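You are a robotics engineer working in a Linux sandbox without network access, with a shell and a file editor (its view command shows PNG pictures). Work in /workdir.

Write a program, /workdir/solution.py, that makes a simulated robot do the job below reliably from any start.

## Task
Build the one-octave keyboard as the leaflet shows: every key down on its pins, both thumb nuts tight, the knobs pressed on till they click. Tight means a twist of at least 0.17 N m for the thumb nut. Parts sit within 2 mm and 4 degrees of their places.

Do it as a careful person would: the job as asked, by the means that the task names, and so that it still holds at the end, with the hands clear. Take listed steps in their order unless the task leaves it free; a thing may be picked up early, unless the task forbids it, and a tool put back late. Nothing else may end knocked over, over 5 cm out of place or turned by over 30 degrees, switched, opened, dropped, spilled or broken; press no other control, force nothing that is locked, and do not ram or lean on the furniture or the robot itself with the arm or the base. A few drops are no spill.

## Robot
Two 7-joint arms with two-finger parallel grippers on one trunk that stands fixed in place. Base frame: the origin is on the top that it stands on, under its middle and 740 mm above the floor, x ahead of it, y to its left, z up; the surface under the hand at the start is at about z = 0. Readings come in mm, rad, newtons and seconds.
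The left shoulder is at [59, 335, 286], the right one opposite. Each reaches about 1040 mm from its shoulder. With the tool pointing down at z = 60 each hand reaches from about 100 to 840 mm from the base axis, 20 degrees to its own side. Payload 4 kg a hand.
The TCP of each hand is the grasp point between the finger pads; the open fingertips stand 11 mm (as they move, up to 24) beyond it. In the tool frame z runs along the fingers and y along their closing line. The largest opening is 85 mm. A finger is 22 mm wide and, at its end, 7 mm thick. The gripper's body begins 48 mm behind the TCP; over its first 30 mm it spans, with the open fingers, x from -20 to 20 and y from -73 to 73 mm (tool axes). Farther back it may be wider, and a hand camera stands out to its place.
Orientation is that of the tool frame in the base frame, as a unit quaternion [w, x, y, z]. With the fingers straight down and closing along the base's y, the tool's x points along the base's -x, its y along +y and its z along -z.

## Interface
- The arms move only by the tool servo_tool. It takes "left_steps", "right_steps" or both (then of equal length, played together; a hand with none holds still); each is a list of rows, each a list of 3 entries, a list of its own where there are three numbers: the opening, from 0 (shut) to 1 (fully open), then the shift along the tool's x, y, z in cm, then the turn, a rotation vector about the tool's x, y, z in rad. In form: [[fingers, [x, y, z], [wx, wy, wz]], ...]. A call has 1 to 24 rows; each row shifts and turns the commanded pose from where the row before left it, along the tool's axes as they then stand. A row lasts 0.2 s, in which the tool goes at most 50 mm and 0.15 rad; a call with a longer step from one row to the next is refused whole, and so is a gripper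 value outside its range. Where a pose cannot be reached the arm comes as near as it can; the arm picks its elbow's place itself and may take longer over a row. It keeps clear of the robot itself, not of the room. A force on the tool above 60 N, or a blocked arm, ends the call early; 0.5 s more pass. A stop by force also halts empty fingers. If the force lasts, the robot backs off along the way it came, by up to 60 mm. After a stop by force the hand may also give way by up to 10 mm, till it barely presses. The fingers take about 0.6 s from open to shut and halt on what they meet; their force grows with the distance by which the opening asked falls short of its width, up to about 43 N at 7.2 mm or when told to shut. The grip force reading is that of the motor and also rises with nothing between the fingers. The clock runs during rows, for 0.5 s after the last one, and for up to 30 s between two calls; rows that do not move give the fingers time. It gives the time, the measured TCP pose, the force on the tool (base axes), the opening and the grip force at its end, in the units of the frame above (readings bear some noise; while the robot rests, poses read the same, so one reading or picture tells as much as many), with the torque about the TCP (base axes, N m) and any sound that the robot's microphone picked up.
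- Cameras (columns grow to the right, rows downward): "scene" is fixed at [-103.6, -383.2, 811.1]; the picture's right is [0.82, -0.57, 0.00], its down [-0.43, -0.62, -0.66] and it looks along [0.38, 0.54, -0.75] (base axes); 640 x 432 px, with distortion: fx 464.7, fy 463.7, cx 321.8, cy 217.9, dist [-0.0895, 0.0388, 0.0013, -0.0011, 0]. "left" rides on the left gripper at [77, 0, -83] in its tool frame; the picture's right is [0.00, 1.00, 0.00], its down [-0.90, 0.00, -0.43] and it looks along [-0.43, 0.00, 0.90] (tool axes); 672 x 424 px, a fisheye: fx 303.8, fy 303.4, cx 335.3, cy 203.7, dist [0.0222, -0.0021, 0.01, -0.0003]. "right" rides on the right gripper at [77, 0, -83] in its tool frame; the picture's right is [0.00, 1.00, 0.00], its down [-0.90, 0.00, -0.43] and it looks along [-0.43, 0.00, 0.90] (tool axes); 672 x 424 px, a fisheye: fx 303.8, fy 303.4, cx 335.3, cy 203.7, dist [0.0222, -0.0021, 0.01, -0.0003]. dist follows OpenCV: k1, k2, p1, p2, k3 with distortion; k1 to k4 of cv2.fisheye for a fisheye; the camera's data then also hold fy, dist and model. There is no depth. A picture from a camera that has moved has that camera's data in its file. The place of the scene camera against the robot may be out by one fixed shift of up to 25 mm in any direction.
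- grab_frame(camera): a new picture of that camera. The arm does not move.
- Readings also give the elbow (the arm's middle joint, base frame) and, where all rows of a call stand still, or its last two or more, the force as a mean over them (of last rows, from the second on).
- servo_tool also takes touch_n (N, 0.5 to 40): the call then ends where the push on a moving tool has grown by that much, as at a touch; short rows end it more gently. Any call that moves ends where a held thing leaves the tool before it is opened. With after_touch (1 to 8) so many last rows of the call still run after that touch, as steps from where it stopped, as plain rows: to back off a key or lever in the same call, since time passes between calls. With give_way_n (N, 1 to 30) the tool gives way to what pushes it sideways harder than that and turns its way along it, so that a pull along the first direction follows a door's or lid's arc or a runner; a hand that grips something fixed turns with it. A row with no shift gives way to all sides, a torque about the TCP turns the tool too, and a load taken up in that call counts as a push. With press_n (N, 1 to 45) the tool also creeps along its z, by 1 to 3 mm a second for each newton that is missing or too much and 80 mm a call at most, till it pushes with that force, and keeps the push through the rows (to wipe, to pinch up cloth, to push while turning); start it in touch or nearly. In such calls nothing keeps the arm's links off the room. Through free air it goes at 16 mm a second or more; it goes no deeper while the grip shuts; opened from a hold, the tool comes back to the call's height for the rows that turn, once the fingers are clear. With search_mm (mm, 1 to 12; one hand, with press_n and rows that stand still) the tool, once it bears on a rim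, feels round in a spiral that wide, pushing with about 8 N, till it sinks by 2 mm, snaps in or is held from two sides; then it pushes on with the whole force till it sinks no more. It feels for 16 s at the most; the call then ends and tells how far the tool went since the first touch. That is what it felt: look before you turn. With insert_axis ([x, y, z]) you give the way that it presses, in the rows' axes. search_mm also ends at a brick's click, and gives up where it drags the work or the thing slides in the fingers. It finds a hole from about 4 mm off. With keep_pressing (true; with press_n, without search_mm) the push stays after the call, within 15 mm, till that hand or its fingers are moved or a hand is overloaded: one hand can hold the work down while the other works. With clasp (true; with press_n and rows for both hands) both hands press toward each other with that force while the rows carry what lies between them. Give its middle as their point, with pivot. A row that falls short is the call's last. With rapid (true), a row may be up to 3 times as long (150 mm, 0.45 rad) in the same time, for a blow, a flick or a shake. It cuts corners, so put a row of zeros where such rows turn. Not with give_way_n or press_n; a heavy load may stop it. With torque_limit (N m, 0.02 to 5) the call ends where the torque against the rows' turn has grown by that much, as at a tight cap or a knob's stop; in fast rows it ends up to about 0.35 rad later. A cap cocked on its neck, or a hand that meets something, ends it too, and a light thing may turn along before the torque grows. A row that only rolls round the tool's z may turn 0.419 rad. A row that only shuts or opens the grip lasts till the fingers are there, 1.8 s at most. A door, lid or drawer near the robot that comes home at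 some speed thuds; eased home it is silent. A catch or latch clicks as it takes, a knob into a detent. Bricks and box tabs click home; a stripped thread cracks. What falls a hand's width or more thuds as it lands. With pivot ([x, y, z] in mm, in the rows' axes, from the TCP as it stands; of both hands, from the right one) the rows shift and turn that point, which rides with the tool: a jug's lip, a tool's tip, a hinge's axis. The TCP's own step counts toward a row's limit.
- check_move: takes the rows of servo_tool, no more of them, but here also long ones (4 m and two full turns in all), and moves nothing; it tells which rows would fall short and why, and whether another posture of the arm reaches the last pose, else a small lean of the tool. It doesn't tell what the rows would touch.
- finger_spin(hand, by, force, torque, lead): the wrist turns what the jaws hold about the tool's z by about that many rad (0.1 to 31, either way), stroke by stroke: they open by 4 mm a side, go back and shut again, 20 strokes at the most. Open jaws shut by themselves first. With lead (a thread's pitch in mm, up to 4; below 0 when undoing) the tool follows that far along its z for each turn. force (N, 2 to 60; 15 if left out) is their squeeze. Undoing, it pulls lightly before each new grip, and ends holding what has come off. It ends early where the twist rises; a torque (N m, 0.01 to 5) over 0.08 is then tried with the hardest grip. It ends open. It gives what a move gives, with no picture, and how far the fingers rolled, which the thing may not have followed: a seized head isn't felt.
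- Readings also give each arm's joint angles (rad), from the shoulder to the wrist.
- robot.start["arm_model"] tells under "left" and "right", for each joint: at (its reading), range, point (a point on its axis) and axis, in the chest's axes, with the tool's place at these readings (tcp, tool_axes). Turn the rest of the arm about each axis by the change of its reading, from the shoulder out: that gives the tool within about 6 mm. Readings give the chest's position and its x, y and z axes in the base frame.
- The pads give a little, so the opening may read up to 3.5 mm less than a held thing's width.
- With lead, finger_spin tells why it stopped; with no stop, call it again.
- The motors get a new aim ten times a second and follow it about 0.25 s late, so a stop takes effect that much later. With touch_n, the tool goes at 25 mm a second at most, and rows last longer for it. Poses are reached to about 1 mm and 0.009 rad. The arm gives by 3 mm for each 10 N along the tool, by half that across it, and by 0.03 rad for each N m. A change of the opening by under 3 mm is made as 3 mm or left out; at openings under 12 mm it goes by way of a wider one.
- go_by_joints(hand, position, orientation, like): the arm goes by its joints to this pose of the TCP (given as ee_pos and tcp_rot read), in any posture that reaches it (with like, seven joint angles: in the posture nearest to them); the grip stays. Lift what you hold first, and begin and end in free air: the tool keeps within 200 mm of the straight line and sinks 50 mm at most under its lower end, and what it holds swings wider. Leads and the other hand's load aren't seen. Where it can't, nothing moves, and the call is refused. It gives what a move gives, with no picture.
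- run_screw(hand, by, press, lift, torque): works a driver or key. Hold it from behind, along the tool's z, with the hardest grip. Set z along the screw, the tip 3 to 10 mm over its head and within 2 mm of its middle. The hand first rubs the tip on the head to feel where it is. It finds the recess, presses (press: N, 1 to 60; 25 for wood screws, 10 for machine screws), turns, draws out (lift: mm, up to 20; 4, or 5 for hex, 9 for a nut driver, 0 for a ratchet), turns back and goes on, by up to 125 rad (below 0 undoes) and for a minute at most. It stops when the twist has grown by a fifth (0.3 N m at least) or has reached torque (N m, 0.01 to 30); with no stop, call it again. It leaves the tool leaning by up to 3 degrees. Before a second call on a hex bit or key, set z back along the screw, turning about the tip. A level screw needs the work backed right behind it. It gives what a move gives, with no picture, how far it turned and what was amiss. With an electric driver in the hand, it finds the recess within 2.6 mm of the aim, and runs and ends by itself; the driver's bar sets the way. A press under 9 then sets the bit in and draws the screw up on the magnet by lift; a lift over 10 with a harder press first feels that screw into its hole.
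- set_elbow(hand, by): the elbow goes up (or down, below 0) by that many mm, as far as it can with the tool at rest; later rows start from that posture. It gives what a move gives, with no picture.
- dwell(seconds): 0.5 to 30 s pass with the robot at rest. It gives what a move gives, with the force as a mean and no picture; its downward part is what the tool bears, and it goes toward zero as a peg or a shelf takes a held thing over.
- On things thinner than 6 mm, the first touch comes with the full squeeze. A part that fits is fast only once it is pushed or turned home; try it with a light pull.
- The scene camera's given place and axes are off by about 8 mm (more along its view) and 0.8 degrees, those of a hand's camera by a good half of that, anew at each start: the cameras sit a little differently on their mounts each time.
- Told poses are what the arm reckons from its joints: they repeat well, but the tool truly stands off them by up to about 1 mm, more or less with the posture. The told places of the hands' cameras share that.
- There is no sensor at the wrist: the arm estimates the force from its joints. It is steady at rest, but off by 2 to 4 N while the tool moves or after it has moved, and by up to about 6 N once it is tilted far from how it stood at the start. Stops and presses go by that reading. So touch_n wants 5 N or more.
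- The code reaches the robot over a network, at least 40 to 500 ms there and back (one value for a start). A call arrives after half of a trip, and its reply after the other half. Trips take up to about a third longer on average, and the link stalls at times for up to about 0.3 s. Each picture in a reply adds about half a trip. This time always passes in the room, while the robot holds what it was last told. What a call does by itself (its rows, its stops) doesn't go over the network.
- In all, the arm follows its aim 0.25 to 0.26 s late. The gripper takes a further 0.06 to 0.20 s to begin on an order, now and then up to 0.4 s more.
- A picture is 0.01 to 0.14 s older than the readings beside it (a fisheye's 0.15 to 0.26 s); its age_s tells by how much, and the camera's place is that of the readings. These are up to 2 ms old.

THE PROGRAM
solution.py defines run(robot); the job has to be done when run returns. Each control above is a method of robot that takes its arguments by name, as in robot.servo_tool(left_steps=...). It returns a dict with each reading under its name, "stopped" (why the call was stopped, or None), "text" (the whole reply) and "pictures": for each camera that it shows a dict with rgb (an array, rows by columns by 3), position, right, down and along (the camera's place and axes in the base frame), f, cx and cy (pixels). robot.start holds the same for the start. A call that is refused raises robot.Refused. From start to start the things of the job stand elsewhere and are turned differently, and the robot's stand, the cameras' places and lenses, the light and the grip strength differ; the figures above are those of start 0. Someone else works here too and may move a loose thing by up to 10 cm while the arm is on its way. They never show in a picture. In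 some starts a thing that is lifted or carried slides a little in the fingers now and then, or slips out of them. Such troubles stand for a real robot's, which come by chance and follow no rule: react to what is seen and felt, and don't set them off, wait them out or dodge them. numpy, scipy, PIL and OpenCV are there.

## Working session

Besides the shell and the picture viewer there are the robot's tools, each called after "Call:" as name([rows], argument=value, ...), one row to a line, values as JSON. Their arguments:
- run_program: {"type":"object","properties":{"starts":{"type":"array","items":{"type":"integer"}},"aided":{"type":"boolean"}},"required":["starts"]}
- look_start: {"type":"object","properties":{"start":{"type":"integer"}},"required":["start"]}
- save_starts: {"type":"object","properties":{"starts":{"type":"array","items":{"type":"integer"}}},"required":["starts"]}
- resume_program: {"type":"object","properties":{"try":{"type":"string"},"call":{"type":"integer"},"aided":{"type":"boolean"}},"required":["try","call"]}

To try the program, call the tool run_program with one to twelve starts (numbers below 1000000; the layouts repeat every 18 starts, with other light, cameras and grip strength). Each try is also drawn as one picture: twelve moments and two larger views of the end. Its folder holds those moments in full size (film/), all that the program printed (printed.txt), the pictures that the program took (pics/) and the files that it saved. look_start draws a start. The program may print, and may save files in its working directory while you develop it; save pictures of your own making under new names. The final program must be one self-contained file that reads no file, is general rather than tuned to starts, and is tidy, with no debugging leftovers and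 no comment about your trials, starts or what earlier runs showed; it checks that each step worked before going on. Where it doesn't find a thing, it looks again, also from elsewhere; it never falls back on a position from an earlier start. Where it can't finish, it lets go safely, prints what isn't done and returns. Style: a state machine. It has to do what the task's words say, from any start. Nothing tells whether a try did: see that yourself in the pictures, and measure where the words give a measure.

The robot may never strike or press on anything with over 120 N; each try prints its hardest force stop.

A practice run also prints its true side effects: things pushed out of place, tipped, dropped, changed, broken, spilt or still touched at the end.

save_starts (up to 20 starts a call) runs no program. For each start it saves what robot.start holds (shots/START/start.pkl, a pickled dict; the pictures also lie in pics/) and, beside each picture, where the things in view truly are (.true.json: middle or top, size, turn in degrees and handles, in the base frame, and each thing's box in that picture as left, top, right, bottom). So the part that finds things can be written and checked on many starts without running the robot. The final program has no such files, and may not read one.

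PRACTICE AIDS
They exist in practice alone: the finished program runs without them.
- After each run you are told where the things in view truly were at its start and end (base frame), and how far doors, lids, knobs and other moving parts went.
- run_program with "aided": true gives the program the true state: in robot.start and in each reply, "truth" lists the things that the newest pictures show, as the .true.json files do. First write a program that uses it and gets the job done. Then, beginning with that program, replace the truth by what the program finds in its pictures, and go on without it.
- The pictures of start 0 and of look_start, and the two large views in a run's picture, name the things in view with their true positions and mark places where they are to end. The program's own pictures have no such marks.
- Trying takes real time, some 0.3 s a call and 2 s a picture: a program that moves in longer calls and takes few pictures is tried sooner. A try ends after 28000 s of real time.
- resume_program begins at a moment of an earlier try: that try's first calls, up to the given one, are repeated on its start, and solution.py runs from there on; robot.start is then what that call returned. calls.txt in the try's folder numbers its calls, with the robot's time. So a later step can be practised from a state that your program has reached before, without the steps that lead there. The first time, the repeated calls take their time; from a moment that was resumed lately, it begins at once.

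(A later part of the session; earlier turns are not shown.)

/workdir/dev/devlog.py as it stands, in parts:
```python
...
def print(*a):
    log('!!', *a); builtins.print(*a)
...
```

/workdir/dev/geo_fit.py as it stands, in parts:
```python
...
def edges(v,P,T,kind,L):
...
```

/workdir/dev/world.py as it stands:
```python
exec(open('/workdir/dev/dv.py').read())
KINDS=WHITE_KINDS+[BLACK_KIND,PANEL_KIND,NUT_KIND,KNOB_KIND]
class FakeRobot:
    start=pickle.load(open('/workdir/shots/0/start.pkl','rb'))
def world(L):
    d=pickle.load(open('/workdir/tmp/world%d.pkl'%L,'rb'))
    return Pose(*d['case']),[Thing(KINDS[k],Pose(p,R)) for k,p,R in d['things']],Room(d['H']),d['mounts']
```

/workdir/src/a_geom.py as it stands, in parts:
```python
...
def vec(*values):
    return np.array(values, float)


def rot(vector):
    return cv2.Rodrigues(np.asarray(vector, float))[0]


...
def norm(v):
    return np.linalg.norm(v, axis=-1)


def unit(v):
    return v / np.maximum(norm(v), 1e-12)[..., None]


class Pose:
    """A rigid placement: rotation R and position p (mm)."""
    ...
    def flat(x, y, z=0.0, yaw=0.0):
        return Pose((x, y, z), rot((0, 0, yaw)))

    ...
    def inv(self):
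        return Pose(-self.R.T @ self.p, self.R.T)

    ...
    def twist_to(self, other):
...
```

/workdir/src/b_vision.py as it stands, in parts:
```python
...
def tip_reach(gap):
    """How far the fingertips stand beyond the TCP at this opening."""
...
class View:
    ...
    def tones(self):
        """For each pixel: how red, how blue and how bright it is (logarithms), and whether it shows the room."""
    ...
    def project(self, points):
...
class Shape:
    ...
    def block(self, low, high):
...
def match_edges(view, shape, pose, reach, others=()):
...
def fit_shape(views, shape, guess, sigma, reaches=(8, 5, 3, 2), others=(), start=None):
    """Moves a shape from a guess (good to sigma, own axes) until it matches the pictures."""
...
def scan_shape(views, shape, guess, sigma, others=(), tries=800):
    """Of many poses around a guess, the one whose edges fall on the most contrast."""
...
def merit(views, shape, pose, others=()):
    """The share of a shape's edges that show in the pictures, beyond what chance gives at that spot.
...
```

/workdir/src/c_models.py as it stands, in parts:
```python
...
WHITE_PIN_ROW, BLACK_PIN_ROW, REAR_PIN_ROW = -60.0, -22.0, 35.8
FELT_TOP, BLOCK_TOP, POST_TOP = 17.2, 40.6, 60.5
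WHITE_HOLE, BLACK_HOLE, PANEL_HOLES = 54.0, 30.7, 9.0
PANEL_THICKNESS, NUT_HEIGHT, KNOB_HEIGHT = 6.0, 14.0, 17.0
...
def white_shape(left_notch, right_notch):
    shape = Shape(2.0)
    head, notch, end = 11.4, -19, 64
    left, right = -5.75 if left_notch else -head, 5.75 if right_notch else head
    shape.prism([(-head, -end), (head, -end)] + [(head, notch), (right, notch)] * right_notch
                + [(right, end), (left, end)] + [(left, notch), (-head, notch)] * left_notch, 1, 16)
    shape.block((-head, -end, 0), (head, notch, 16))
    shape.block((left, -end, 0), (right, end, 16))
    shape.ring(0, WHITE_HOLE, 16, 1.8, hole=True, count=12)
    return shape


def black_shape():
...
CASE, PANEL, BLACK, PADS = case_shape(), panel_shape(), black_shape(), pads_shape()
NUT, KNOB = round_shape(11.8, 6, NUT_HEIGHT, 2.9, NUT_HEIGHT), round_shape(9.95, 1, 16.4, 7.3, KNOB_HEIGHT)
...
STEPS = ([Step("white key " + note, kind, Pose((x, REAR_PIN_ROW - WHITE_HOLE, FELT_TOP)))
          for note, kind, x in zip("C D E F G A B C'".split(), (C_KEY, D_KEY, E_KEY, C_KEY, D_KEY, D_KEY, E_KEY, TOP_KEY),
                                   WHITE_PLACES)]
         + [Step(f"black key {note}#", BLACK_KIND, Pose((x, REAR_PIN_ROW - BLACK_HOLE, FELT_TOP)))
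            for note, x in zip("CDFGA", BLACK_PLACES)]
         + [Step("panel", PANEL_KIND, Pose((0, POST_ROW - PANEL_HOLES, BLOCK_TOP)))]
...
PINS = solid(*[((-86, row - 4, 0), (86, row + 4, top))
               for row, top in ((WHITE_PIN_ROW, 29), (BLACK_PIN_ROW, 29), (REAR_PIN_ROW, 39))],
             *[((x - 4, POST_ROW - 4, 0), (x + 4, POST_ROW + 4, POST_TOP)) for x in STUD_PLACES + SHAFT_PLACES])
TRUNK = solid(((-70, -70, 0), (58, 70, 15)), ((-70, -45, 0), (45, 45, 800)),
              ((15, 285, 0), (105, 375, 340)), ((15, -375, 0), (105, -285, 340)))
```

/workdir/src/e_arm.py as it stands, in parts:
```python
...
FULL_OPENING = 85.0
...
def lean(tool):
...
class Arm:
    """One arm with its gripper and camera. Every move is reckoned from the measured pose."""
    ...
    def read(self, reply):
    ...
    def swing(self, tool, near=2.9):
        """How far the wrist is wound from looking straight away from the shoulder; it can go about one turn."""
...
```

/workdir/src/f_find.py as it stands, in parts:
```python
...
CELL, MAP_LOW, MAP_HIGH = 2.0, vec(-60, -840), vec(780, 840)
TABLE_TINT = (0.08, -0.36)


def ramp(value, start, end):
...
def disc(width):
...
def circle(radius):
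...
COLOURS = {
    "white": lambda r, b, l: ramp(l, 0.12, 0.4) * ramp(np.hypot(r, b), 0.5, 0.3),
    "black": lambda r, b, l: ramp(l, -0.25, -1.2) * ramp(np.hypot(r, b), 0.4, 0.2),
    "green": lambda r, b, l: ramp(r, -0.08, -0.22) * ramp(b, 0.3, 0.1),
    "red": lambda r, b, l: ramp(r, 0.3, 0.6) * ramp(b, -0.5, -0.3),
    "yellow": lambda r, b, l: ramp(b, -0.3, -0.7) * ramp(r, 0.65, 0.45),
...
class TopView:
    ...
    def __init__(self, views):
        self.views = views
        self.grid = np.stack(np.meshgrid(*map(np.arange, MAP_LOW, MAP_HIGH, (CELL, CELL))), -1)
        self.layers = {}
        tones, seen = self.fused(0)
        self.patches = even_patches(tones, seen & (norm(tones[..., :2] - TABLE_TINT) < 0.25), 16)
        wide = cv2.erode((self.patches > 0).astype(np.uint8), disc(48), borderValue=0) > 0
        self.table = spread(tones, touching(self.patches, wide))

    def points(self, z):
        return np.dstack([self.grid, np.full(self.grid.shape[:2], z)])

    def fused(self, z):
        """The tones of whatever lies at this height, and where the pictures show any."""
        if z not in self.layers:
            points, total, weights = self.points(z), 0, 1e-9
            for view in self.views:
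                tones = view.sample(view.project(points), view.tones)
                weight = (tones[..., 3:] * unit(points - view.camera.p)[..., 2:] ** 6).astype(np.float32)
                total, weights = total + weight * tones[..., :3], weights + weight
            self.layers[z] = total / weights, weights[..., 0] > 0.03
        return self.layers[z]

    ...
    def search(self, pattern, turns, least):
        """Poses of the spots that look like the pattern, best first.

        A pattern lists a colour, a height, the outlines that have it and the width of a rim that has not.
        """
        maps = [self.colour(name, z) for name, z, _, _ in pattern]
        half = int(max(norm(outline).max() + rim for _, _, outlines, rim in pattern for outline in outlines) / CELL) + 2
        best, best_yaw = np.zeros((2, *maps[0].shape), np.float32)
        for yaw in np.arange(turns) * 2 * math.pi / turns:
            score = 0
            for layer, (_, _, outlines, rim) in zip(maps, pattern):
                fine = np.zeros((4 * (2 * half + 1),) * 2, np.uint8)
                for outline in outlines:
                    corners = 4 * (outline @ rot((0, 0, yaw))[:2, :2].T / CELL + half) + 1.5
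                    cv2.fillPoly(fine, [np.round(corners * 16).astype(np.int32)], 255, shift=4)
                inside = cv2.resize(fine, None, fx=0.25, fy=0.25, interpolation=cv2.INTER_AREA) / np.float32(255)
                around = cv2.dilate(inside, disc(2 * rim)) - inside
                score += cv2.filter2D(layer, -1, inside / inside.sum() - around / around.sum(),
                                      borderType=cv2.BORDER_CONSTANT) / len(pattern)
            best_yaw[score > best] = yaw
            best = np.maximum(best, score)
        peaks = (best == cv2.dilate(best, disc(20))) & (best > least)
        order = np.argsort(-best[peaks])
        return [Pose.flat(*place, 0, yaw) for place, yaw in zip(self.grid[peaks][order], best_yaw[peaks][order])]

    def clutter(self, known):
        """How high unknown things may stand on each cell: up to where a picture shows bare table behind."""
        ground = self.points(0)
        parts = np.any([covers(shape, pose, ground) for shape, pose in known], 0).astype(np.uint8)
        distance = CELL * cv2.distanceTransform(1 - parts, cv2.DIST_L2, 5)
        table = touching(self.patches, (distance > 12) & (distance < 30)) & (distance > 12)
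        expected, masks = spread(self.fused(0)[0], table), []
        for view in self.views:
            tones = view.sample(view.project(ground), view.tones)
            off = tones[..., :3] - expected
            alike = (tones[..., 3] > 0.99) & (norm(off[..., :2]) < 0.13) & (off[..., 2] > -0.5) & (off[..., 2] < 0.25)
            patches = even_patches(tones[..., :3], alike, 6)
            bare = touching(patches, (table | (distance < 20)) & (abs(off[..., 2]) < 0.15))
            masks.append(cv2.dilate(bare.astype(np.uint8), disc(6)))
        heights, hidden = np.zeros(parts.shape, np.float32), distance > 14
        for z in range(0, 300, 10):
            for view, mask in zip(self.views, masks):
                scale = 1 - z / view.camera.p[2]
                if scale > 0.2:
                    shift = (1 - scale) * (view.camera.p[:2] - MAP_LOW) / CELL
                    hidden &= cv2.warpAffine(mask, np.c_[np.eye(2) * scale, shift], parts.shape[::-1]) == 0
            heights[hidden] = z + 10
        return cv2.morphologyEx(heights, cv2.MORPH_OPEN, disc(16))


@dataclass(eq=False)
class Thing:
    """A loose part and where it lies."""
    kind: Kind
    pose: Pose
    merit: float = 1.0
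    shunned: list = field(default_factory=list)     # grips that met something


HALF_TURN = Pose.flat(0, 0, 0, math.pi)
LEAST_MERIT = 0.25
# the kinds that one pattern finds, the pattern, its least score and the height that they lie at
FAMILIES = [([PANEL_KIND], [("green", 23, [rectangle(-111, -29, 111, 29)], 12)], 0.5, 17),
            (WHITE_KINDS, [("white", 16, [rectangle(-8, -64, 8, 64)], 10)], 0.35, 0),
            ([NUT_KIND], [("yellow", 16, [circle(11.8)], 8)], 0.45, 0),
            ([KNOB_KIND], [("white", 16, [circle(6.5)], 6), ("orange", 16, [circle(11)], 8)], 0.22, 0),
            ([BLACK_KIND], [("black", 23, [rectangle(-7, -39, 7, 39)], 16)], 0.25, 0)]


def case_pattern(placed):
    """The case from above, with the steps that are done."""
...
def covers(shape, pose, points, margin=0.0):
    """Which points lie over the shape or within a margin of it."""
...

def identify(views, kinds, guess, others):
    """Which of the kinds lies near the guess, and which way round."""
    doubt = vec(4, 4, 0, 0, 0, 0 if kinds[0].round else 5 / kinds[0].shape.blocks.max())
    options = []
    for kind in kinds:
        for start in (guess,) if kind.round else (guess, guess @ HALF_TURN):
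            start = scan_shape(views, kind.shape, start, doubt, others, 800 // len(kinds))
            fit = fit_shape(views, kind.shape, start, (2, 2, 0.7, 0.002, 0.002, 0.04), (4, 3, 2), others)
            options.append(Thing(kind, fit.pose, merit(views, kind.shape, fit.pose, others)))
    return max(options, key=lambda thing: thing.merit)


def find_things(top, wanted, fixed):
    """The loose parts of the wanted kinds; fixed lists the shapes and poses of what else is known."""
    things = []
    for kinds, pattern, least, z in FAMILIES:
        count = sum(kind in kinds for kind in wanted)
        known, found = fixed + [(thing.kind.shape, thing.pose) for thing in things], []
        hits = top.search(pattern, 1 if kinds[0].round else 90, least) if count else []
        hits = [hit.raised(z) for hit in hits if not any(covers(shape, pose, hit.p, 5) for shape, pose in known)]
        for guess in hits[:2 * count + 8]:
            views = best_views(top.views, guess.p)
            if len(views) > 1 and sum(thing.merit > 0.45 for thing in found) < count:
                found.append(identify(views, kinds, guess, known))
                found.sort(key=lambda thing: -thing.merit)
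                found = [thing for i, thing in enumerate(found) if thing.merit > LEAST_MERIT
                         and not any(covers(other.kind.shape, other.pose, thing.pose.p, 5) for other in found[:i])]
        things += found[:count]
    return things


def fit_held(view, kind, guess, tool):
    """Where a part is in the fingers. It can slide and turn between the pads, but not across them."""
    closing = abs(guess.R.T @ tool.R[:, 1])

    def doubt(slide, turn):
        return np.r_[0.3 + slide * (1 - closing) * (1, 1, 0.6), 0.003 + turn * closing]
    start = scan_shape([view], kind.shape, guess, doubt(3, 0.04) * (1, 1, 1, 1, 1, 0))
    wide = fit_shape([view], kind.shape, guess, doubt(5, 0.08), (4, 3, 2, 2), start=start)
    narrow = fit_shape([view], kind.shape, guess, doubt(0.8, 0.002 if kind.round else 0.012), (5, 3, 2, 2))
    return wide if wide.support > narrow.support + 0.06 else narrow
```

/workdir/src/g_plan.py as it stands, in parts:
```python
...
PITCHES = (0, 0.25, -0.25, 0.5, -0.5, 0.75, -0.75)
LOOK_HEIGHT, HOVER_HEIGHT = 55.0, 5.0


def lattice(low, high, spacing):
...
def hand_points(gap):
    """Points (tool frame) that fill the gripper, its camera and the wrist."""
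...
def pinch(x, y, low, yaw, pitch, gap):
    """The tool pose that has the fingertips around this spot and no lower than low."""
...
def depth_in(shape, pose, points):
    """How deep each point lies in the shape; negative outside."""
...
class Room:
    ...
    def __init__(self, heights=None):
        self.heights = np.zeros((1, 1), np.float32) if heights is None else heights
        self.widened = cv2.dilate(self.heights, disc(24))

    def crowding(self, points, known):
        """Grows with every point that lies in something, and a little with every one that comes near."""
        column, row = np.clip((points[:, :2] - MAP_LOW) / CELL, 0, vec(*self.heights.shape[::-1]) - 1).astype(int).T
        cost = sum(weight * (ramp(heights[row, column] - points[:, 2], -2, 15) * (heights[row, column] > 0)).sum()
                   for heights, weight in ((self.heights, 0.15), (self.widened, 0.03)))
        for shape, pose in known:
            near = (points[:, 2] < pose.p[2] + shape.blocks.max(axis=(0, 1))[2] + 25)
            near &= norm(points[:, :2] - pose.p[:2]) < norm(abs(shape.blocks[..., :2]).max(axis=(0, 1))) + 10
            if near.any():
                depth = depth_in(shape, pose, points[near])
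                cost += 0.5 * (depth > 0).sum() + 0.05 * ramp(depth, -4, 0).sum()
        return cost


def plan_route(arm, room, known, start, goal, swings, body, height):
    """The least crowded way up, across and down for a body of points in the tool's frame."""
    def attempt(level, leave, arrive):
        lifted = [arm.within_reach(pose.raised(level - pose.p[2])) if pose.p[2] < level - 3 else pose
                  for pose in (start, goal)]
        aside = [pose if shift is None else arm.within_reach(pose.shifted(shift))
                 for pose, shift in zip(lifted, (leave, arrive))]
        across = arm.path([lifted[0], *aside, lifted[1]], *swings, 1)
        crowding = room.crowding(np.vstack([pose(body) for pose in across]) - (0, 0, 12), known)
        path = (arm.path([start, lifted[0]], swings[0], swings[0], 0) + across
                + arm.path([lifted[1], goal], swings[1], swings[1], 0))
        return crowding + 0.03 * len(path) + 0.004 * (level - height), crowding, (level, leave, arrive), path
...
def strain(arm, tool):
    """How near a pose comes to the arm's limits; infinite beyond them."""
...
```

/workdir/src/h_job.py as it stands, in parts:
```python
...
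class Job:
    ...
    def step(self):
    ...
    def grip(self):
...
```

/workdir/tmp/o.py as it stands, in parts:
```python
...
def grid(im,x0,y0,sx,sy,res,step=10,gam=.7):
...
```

View /workdir/tmp/a.png

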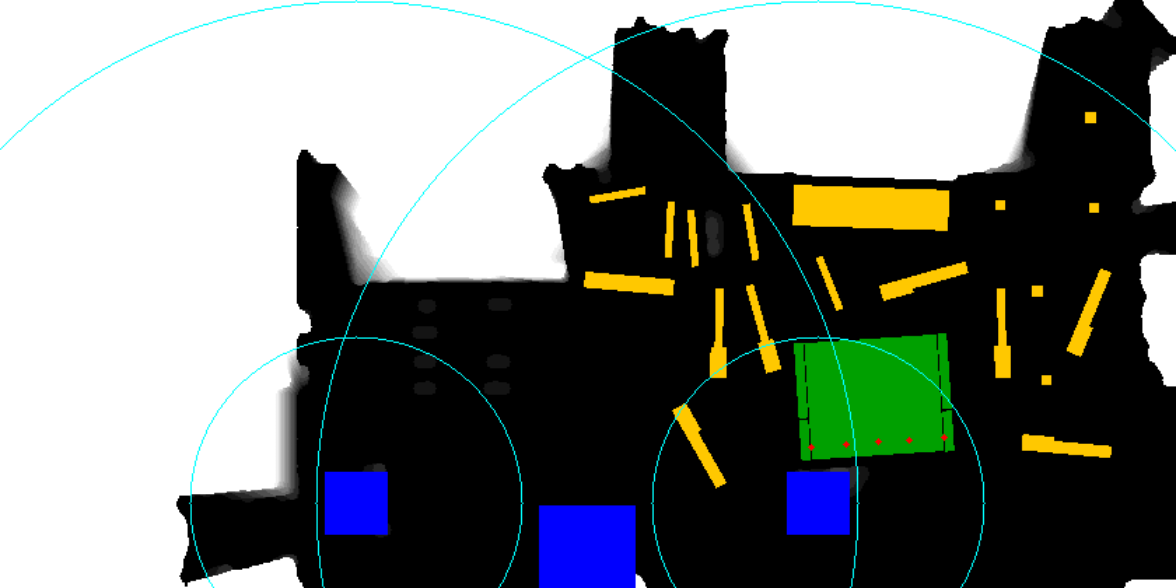

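```bash
cd /workdir && cp -r src src_v1 && python - <<'E'
import re
def sub(path, old, new, count=1):
    s=open(path).read(); assert old in s, (path, old[:50]); open(path,'w').write(s.replace(old,new,count))
p='src/c_models.py'
sub(p,"""    shape.ring(0, WHITE_HOLE, 16, 1.8, hole=True, count=12)
""","""    shape.ring(0, WHITE_HOLE, 16, 1.8, hole=True, count=12)
    for y in (WHITE_HOLE, WHITE_HOLE - REAR_PIN_ROW + WHITE_PIN_ROW):
        shape.ring(0, y, 0, 1.8, up=-1, hole=True, count=12)
""")
s=open(p).read()
a=s.index('@dataclass(eq=False)\nclass Kind'); b=s.index('@dataclass(eq=False)\nclass Step')
s=s[:a]+'''# The ways a part can lie: with its +x, -x, +y, -y, +z or -z upward.
RESTS = [rot(axis * quarters * math.pi / 2) for axis, quarters in ((Y, -1), (Y, 1), (X, 1), (X, -1), (X, 0), (Y, 2))]


@dataclass(eq=False)
class Kind:
    """A sort of part and how it is handled."""
    name: str
    shape: Shape
    colour: str
    size: tuple
    holds: list             # where it is gripped from above, best first: x, y, height of the fingertips, width
    across: int             # the axis that the fingers then close along
    top: tuple = ()         # where it is pressed down
    entry: float = 0.0      # how high over its seat it meets its pins or posts
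    caught: float = 0.0     # how high over its seat they all guide it
    pinches: tuple = ()     # where it is gripped to turn it over: axis, spot, width
    turns: tuple = (9, 9, 9, 9, 0, 9)   # how far each of the rests is from upright
    round: bool = False

    @property
    def middle(self):
        return vec(0, 0, self.size[2] / 2)

    def drop(self, turn):
        """How far the part reaches below its origin when it is so turned."""
        up = turn[..., 2, :]
        return abs(up) @ self.size / 2 - up @ self.middle


def white_kind(left_notch, right_notch):
    x, width = 2.8 * (left_notch - right_notch), 22.4 - 5.6 * (left_notch + right_notch)
    holds = [(x, 15, 9, width), (x, -3, 9, width), (0, -38, 9, 22.4), (x, 30, 9, width)]
    pinches = [(axis, (x, y, 8), 16 if axis else width) for axis in (0, 2) for y in (5, 30, 50)]
    return Kind("white key", white_shape(left_notch, right_notch), "white", (22.5, 128, 16), holds, 0, (x, 8, 16), 22, 10,
                pinches + [(0, (0, -40, 8), 22.4), (2, (0, -40, 8), 16)], (2, 2, 1, 1.5, 0, 2))


def round_kind(name, shape, colour, width, height, entry, caught, waist):
    return Kind(name, shape, colour, (width, width, height), [(0, 0, 4, width)], 0, (0, 0, height), entry, caught,
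                [(0, (0, 0, waist), width)], (1, 1, 1, 1, 0, 2), round=True)


WHITE_KINDS = C_KEY, D_KEY, E_KEY, TOP_KEY = [white_kind(*notches) for notches in ((0, 1), (1, 1), (1, 0), (0, 0))]
BLACK_KIND = Kind("black key", BLACK, "black", (10.6, 80.8, 28), [(0, y, 20, 10.5) for y in (-6, -20, 6)], 0, (0, 0, 28),
                  22, 10, [(1, (0, 0, 8), 80.5), (2, (0, -8, 14), 28), (0, (0, -22, 14), 10.5), (0, (0, 8, 14), 10.5)],
                  (1, 1, 1.5, 1.5, 0, 2))
PANEL_KIND = Kind("panel", PANEL, "green", (222, 58, PANEL_THICKNESS), [(x, 0, 1, 58) for x in (-23.5, 0, 23.5)], 1,
                  (-23, 6, PANEL_THICKNESS), 20, 15)
NUT_KIND = round_kind("thumb nut", NUT, "yellow", 23.6, NUT_HEIGHT, 14, 9, 9.5)
KNOB_KIND = round_kind("knob", KNOB, "orange", 19.8, KNOB_HEIGHT, 13, 6, 8.5)
CASE_KIND = Kind("case", CASE, "red", (222, 172, BLOCK_TOP), [(x, 66.2, 27, 34.7) for x in (-23, 23, -71, 71)], 1)


'''+s[b:]
open(p,'w').write(s)

p='src/f_find.py'
sub(p,"TABLE_TINT = (0.08, -0.36)\n","""GROUND = np.stack(np.meshgrid(*map(np.arange, MAP_LOW, MAP_HIGH, (CELL, CELL)), 0), -1)[:, :, 0]
TABLE_TINT = (0.08, -0.36)


def on_map(cells, points):
    \"\"\"What a map of the table holds under the points.\"\"\"
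    index = np.clip((points[..., :2] - MAP_LOW) / CELL, 0, vec(*GROUND.shape[1::-1]) - 1).astype(int)
    return cells[index[..., 1], index[..., 0]]


def height_map(known):
    \"\"\"How high the known shapes stand on each cell.\"\"\"
    heights = np.zeros(GROUND.shape[:2], np.float32)
    boxes = [pose(list(product(*block.T))) for shape, pose in known for block in shape.blocks]
    for corners in sorted(boxes, key=lambda corners: corners[:, 2].max()):
        outline = cv2.convexHull(np.round((corners[:, :2] - MAP_LOW) / CELL).astype(np.int32))
        cv2.fillConvexPoly(heights, outline, float(corners[:, 2].max()))
    return heights
""")
sub(p,"""        self.grid = np.stack(np.meshgrid(*map(np.arange, MAP_LOW, MAP_HIGH, (CELL, CELL))), -1)
""","")
sub(p,"""    def points(self, z):
        return np.dstack([self.grid, np.full(self.grid.shape[:2], z)])

""","")
sub(p,"points, total, weights = self.points(z), 0, 1e-9","points, total, weights = GROUND + z * Z, 0, 1e-9")
sub(p,"[Pose.flat(*place, 0, yaw) for place, yaw in zip(self.grid[peaks][order]","[Pose.flat(*place, yaw) for place, yaw in zip(GROUND[peaks][order]")
sub(p,"""        ground = self.points(0)
        parts = np.any([covers(shape, pose, ground) for shape, pose in known], 0).astype(np.uint8)
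""","""        parts = (height_map(known) > 0).astype(np.uint8)
""")
sub(p,"view.project(ground)","view.project(GROUND)")
sub(p,"""    shunned: list = field(default_factory=list)     # grips that met something
""","""    shunned: list = field(default_factory=list)     # grips that met something

    @property
    def turns(self):
        \"\"\"How far it is from upright.\"\"\"
        return self.kind.turns[np.argmax([rest[2] @ self.pose.R[2] for rest in RESTS])]

    @property
    def propped(self):
        \"\"\"Whether it leans or lies on something else.\"\"\"
        up = self.pose.R[2]
        level = max(abs(up[2]), norm(up[:2])) if self.kind.round else abs(up).max()
        return level < math.cos(0.1) or self.pose.p[2] - self.kind.drop(self.pose.R) > 6 + 17 * (self.kind is PANEL_KIND)
""")
s=open(p).read()
a=s.index('def identify'); b=s.index('def find_things')
s=s[:a]+'''def identify(views, kinds, guess, others):
    """Each of the kinds, each way round, fitted upright near the guess; best first."""
    doubt = vec(4, 4, 0, 0, 0, 0 if kinds[0].round else 10 / max(kinds[0].size))
    options = []
    for kind in kinds:
        for start in (guess,) if kind.round else (guess, guess @ HALF_TURN):
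            start = scan_shape(views, kind.shape, start, doubt, others, 800 // len(kinds))
            fit = fit_shape(views, kind.shape, start, (2, 2, 0.7, 0.002, 0.002, 0.04), (4, 3, 2), others)
            options.append(Thing(kind, fit.pose, merit(views, kind.shape, fit.pose, others)))
    return sorted(options, key=lambda thing: -thing.merit)


def refit(views, thing, others):
    """The thing as the pictures show it, if it has not moved far."""
    shape = thing.kind.shape
    start = scan_shape(views, shape, thing.pose, (1.5, 1.5, 1.5, 0.01, 0.01, 0.01), others, 200)
    pose = fit_shape(views, shape, start, (1.5, 1.5, 1.5, 0.03, 0.03, 0.03), (4, 3, 2), others).pose
    return replace(thing, pose=pose, merit=merit(views, shape, pose, others))


'''+s[b:]
s=s.replace("found.append(identify(views, kinds, guess, known))","found.append(identify(views, kinds, guess, known)[0])")
s=s.replace('''def fit_held(''','''class Clues:
    """Where a picture shows a colour, and edges of each direction that the known shapes do not explain."""

    def __init__(self, view, colour, table, known):
        self.view = view
        tones, self.clear = view.tones[..., :3], view.tones[..., 3]
        self.colour = cv2.GaussianBlur(COLOURS[colour](*cv2.split(tones - table)).astype(np.float32), (0, 0), 1.5)
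        smooth = cv2.GaussianBlur(np.sqrt(view.image + 8), (0, 0), 0.8)
        across, down = (cv2.Sobel(smooth, -1, *order) / 8 for order in ((1, 0), (0, 1)))
        self.edges = np.zeros((8, *self.clear.shape), np.float32)
        for k, angle in enumerate(np.arange(8) * math.pi / 8):
            c, s = math.cos(angle), math.sin(angle)
            self.edges[k] = ramp(norm(c * down - s * across) - 1.5 * norm(c * across + s * down), 0.1, 0.5) * self.clear
        for shape, pose in known:
            match = match_edges(view, shape, pose, 2, [other for other in known if other[1] is not pose])
            for (x, y), normal in zip(match.found.round().astype(int), match.normals):
                for k in round(math.atan2(-normal[0], normal[1]) * 8 / math.pi) + np.arange(-1, 2):
                    cv2.circle(self.edges[k % 8], (int(x), int(y)), 3, 0, -1)
        self.reach = self.edges

    def widen(self, by):
        ring = cv2.getStructuringElement(cv2.MORPH_ELLIPSE, (2 * by + 1,) * 2)
        self.reach = np.array([cv2.GaussianBlur(cv2.dilate(layer, ring), (0, 0), 0.7 * by) for layer in self.edges])

    def at(self, points):
        height, width = self.clear.shape
        pixels = self.view.project(points)
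        column, row = np.moveaxis(np.clip(pixels + 0.5, 0, (width - 1, height - 1)).astype(int), -1, 0)
        return pixels, (row, column)

    def coloured(self, points):
        spots = self.at(points)[1]
        return self.colour[spots] * self.clear[spots], self.clear[spots]

    def outlined(self, rows, places, turns):
        """For many poses at once, how many of the edge points lie on edges and how many are in view."""
        sight = unit(np.einsum("nij,ni->nj", turns, self.view.camera.p - places))
        facing_a, facing_b = sight @ rows[:, 6:9].T, sight @ rows[:, 9:12].T
        shows = (facing_a * facing_b < 0) + 0.5 * (rows[:, 13] > 0) * (facing_a > 0.12) * (facing_b > 0.12)
        pixels, spots = self.at(rows[:, 0:3] @ turns.transpose(0, 2, 1) + places[:, None])
        way = self.at((rows[:, 0:3] + rows[:, 3:6]) @ turns.transpose(0, 2, 1) + places[:, None])[0] - pixels
        direction = np.round(np.arctan2(way[..., 1], way[..., 0]) * 8 / math.pi).astype(int) % 8
        weight = shows * self.clear[spots]
        return (weight * self.reach[(direction, *spots)]).sum(1), weight.sum(1)


def find_fallen(views, table, kind, near, radius, known):
    """A part that may lie any way up and on top of others: many random poses, of which the best breed on."""
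    random = np.random.default_rng(0)
    clues = [Clues(view, kind.colour, on_map(table, near.p), known) for view in views]
    taken = cv2.erode(height_map(known), disc(4))
    rows = kind.shape.edges[kind.shape.edges[:, 15] == 0] - np.r_[kind.middle, np.zeros(13)]
    core = np.linspace(-0.42, 0.42, 9)[:, None] * np.diag(kind.size)[np.argmax(kind.size)]
    thickness = min(kind.size)

    def share(parts, doubt):
        shown, count = np.sum(parts, 0)
        return shown / (count + doubt)

    def colour(points):
        free = ramp(points[..., 2] - on_map(taken, points), -4, 0)
        return share([clue.coloured(points + 0.3 * thickness * Z) for clue in clues], 0.5) * free - 0.5 * (1 - free)

    def score(places, turns):
        some = rows[random.permutation(len(rows))[:90]]
        return (0.5 * colour(core @ turns.transpose(0, 2, 1) + places[:, None]).mean(1)
                + share([clue.outlined(some, places, turns) for clue in clues], 20))

    def jolts(count, size):
        return Rotation.from_rotvec(random.normal(size=(count, 3)) * size).as_matrix()
    spots = random.uniform((-radius, -radius, 3), (radius, radius, 70), (200000, 3)) + near.p * (1, 1, 0)
    weight = np.maximum(colour(spots), 0) ** 3 * np.exp(-1.5 * (norm((spots - near.p)[:, :2]) / radius) ** 2) + 1e-9
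    count = 16000
    places = spots[random.choice(len(spots), count, p=weight / weight.sum())]
    turns = (jolts(count, random.choice((0.02, 0.2), (count, 1))) @ jolts(count, (0, 0, 9))
             @ np.array(RESTS)[random.choice(6, count, p=(0.2, 0.2, 0.02, 0.02, 0.36, 0.2))])
    places[:500], turns[:500] = near(kind.middle) + random.normal(size=(500, 3)) * 4, jolts(500, 0.05) @ near.R
    for widening, shift in ((4, 6), (4, 5), (3, 4), (3, 4), (2, 3), (2, 2), (2, 2), (1, 1.5), (1, 1), (1, 0)):
        for clue in clues:
            clue.widen(widening)
        places[:, 2] = np.maximum(places[:, 2], abs(turns[:, 2]) @ kind.size / 2 - 0.15 * thickness)
        order = np.argsort(-score(places, turns))
        groups = np.c_[places[order, :2] // 16, turns[order, 2] // 1.01, turns[order, 0, 1] > 0].astype(int)
        best = order[np.sort(np.unique(groups, axis=0, return_index=True)[1])[:100 if shift else 6]]
        parents = np.repeat(best, 25 if shift else 1)
        size = shift * random.uniform(size=(len(parents), 1)) * (np.arange(len(parents))[:, None] % 25 > 0)
        places = places[parents] + random.normal(size=(len(parents), 3)) * size
        turns = turns[parents] @ jolts(len(parents), size / np.maximum(max(kind.size) / 2 - vec(*kind.size) / 2, 15))
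    found = [refit(views, Thing(kind, Pose(place - turn @ kind.middle, turn)), known) for place, turn in zip(places, turns)]
    leader = max(found, key=lambda thing: thing.merit).pose
    for rest, flip in product(RESTS, (Pose(), HALF_TURN)):
        twin = Pose(kind.middle) @ Pose(R=rest) @ flip @ Pose(-kind.middle)
        if kind.round or abs(twin.R[1, 1]) > 0.9:
            found.append(refit(views, refit(views, Thing(kind, leader @ twin), known), known))
    for thing in found:
        thing.merit *= ramp(colour(thing.pose(core + kind.middle)).mean(), -0.1, 0.2)
    return max(found, key=lambda thing: thing.merit + 0.03 * (thing.pose.R[2, 2] < -0.7))


def fit_held(''')
open(p,'w').write(s)

p='src/g_plan.py'
sub(p,"""        self.heights = np.zeros((1, 1), np.float32) if heights is None else heights
""","""        self.heights = height_map([]) if heights is None else heights
""")
sub(p,"""        column, row = np.clip((points[:, :2] - MAP_LOW) / CELL, 0, vec(*self.heights.shape[::-1]) - 1).astype(int).T
        cost = sum(weight * (ramp(heights[row, column] - points[:, 2], -2, 15) * (heights[row, column] > 0)).sum()
                   for heights, weight in ((self.heights, 0.15), (self.widened, 0.03)))
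        for shape, pose in known:
            near = (points[:, 2] < pose.p[2] + shape.blocks.max(axis=(0, 1))[2] + 25)
            near &= norm(points[:, :2] - pose.p[:2]) < norm(abs(shape.blocks[..., :2]).max(axis=(0, 1))) + 10
""","""        cost = sum(weight * (ramp(heights - points[:, 2], -2, 15) * (heights > 0)).sum()
                   for heights, weight in ((on_map(self.heights, points), 0.15), (on_map(self.widened, points), 0.03)))
        for shape, pose in known:
            half = np.ptp(shape.blocks, axis=(0, 1)) / 2
            middle = pose(shape.blocks.min(axis=(0, 1)) + half)
            near = (abs(points - middle) < abs(pose.R) @ half + 5).all(1)
""")
sub(p,"""        return cost


def plan_route""","""        return cost

    def free_spots(self, known, near, count=8):
        \"\"\"Places on the table with much room around them, toward the middle between the arms.\"\"\"
        room = CELL * cv2.distanceTransform((self.heights + height_map(known) == 0).astype(np.uint8), cv2.DIST_L2, 5)
        worth = np.minimum(room, 110) - 0.05 * norm(GROUND - near) - 0.15 * norm(GROUND - MIDDLE_OF_TABLE)
        spots = []
        for _ in range(count):
            spots.append(GROUND.reshape(-1, 3)[worth.argmax()])
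            worth[norm(GROUND - spots[-1]) < 80] = -math.inf
        return spots


def plan_route""")
sub(p,"LOOK_HEIGHT, HOVER_HEIGHT = 55.0, 5.0\n","ROLLS = (0.2, -0.2, 0.36, -0.36)\nSTEEPEST = 1.1\nLOOK_HEIGHT, HOVER_HEIGHT = 55.0, 5.0\nMIDDLE_OF_TABLE = vec(300, 0, 0)\n")
s=open(p).read()
a=s.index('@dataclass(eq=False)\nclass Grasp')
s=s[:a]+'''def pointing_down(tool, gap):
    """Whether the hand is not too far tilted, and clear of the table."""
    return (tool.R[2, 2] < -math.cos(STEEPEST) and abs(tool.R[2, 1]) < 0.5
            and tool(hand_points(gap))[:, 2].min() > 1.2)


@dataclass(eq=False)
class Grasp:
    """One way to take a thing to its seat, or to another place on the table."""
    arm: Arm
    thing: Thing
    grip: Pose          # the tool in the thing's frame while it is held
    take: Pose          # the same before the fingers have closed and set the thing straight
    width: float
    opening: float
    cost: float
    seat: Pose = None       # in the case's frame
    release: float = 0.0    # how high over the seat the fingers have to let go
    rest: Pose = None       # on the table


def grips_from_above(kind):
    """Grips of an upright part with their widths and costs."""
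    yaws = np.arange(12) * math.pi / 6 if kind.round else vec(0, math.pi) + (1 - kind.across) * math.pi / 2
    for (rank, (x, y, low, width)), yaw, pitch in product(enumerate(kind.holds), yaws, PITCHES):
        yield pinch(x, y, low, yaw, pitch, width), width, 0.3 * rank + (30 if kind is PANEL_KIND else 4) * abs(pitch)


def grips_from_all_sides(kind):
    spins = np.arange(12) * math.pi / 12 if kind.round else (0,)
    for (rank, (axis, spot, width)), spin, way in product(enumerate(kind.pinches), spins, (-1, 1)):
        closing = way * np.eye(3)[axis]
        for angle, depth in product(np.arange(24) * math.pi / 12, (7, 3)):
            along = rot(angle * closing) @ np.roll(closing, 1)
            tool = Pose(spot - (tip_reach(width) - depth) * along, np.c_[np.cross(closing, along), closing, along])
            yield Pose.flat(0, 0, 0, spin) @ tool, width, 0.05 * rank + 0.2 * (7 - depth)


def grasps(arm, thing, room, known):
    """The ways in which the arm can take the thing. Beside something tall, the hand leans away from it."""
    kind, upright = thing.kind, thing.turns == 0
    known = known if upright else known + [(kind.shape, thing.pose)]

    def grasp(grip, width, cost, roll):
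        tip = Pose(grip((0, 0, tip_reach(width) - 3)))
        take = tip @ Pose(R=rot(roll * unit(np.cross(Z, grip.R[:, 1])))) @ tip.inv() @ grip
        tool = thing.pose @ take
        cost += 5 * abs(roll) + strain(arm, tool)
        cost += 8 * sum(norm(take.twist_to(other) * (1, 1, 1, 40, 40, 40)) < 6 for other in thing.shunned)
        if cost < math.inf and pointing_down(tool, width):
            openings = [(min(width + spare + round(10 * abs(roll)), FULL_OPENING), toll) for spare, toll in ((14, 0), (8, 0.4))]
            crowding, opening = min((room.crowding(tool(hand_points(gap)), known) + toll, gap) for gap, toll in openings)
            return Grasp(arm, thing, grip, take, width, opening, cost + crowding * (1 + len(thing.shunned)))
    grips = list(grips_from_above(kind) if upright else grips_from_all_sides(kind))
    ways = [way for grip in grips if (way := grasp(*grip, 0))]
    if upright and kind.across == 0 and min((way.cost for way in ways), default=9) > 1.5:
        ways += [way for grip in grips for roll in ROLLS if (way := grasp(*grip, roll))]
    return ways


def seatings(grasp, seat, built, case, room, known):
    """The grasp with each way to set its thing on the seat (case frame)."""
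    arm, kind = grasp.arm, grasp.thing.kind
    if grasp.thing.turns or (kind is NUT_KIND and norm(lean(grasp.grip)) > 0.01):
        return
    for turn in np.arange(8) * math.pi / 4 if kind.round else (0,):
        turned = seat @ Pose.flat(0, 0, 0, turn)
        tool = case @ turned @ grasp.grip
        cost = strain(arm, tool) + 0.1 * abs(arm.swing(tool) - arm.swing(grasp.thing.pose @ grasp.grip))
        if cost < math.inf:
            points = tool(hand_points(grasp.width + 4))
            low = points[points[:, 2] < 75]
            clear = [lift for lift in np.arange(0, kind.caught - 1, 1.0)
                     if max(depth_in(shape, case, low + (0, 0, lift)).max() for shape in (built, PINS)) < 0.3]
            if clear:
                cost += 0.05 * clear[0] + room.crowding(points + (0, 0, clear[0]), known)
                yield replace(grasp, seat=turned, release=clear[0], cost=grasp.cost + cost)


def stagings(grasp, spots, room, known):
    """The grasp with each way to set its thing down on a free spot, nearer to upright than it lies now."""
    arm, thing, kind = grasp.arm, grasp.thing, grasp.thing.kind
    spin = rot((0, 0, -math.atan2(grasp.grip.R[1, 1], grasp.grip.R[0, 1]) * kind.round))
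    body = cargo_points(kind, grasp.grip.inv(), grasp.opening)
    for rest, turns in zip(RESTS, kind.turns):
        lying = Pose(Z * kind.drop(rest) - rest @ kind.middle * (1, 1, 0), rest @ spin)
        if turns < max(thing.turns + 0.6 * thing.propped, 0.1) and pointing_down(lying @ grasp.grip, grasp.width):
            for spot, yaw in product(spots, np.arange(8) * math.pi / 4):
                goal = Pose.flat(*spot, yaw) @ lying
                tool = goal @ grasp.grip
                cost = strain(arm, tool) + 0.1 * abs(arm.swing(tool) - arm.swing(thing.pose @ grasp.grip))
                if cost < math.inf:
                    cost += 4 * turns + 0.002 * norm(goal.p - thing.pose.p) + room.crowding(tool(body), known)
                    yield replace(grasp, rest=goal, cost=grasp.cost + cost)


def awkwardness(arms, case):
    """How hard it is for the arms to reach all the seats of a case that stands so."""
    def toil(step):
        grips = [(case @ step.seat @ grip, cost) for grip, _, cost in grips_from_above(step.kind)
                 if step.kind is not NUT_KIND or cost == 0]
        return min(min(cost + strain(arm, tool) for arm in arms for tool, cost in grips), 100)
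    return sum(map(toil, STEPS))


def cargo_points(kind, held, gap):
    """The hand with what it holds."""
    return np.vstack([hand_points(gap)] + [held(lattice(low, high, 12)) for low, high in kind.shape.blocks])
'''
open(p,'w').write(s)
E
cat > tmp/t7.py <<'E'
exec(open('/workdir/dev/world.py').read())
arms=[Arm(FakeRobot,s) for s in('left','right')]
t0=time.time(); print([round(awkwardness(arms,world(L)[0]),1) for L in range(18)],time.time()-t0)
case,things,room,mounts=world(2); known=[(t.kind.shape,t.pose) for t in things]+[(TRUNK,Pose())]
body=lattice((-113,-88,3),(113,88,23),10); R=[]
for r,a,y in product((25,40),np.arange(12)*math.pi/6,(0,.25,-.25)):
    c=Pose.flat(*(case.p[:2]+r*vec(math.cos(a),math.sin(a))),0,case.yaw+y); cr=room.crowding(c(body),known)
    if cr<3: R.append((round(awkwardness(arms,c),1),round(cr,1),r,round(math.degrees(a)),y))
print(sorted(R)[:8])
for a in arms: print([(round(g.cost,1),g.grip.p.round(),lean(g.grip).round(2)) for g in sorted(grasps(a,Thing(CASE_KIND,case),room,known+[(PINS,case)]),key=lambda g:g.cost)[:3]])
E
python tmp/t7.py
```

```text
[np.float64(0.0), np.float64(0.0), np.float64(124.8), np.float64(0.0), np.float64(0.0), np.float64(0.0), np.float64(0.0), np.float64(0.0), np.float64(0.0), np.float64(0.0), np.float64(0.0), np.float64(0.0), np.float64(0.0), np.float64(0.0), np.float64(0.0), np.float64(0.0), np.float64(0.0), np.float64(0.0)] 2.2612247467041016
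[(np.float64(20.7), np.float64(0.0), 40, 330, 0.25), (np.float64(21.1), np.float64(0.0), 40, 330, 0), (np.float64(22.7), np.float64(0.1), 25, 0, 0.25), (np.float64(23.1), np.float64(0.0), 40, 300, 0), (np.float64(23.9), np.float64(0.3), 40, 300, 0.25), (np.float64(24.1), np.float64(0.3), 25, 330, 0.25), (np.float64(25.9), np.float64(1.8), 25, 300, 0.25), (np.float64(27.2), np.float64(0.4), 40, 270, 0)]
[(np.float64(11.1), array([-25.,  66.,  52.]), array([0.  , 0.25, 0.  ])), (np.float64(12.4), array([-67.,  66.,  52.]), array([0. , 0.5, 0. ])), (np.float64(12.6), array([-25.,  66.,  52.]), array([ 0.  , -0.25,  0.  ]))]
[(np.float64(9.0), array([-27.,  66.,  52.]), array([ 0. , -0.5,  0. ])), (np.float64(9.0), array([-27.,  66.,  52.]), array([0. , 0.5, 0. ])), (np.float64(9.5), array([-33.,  66.,  51.]), array([ 0.  , -0.75,  0.  ]))]
```

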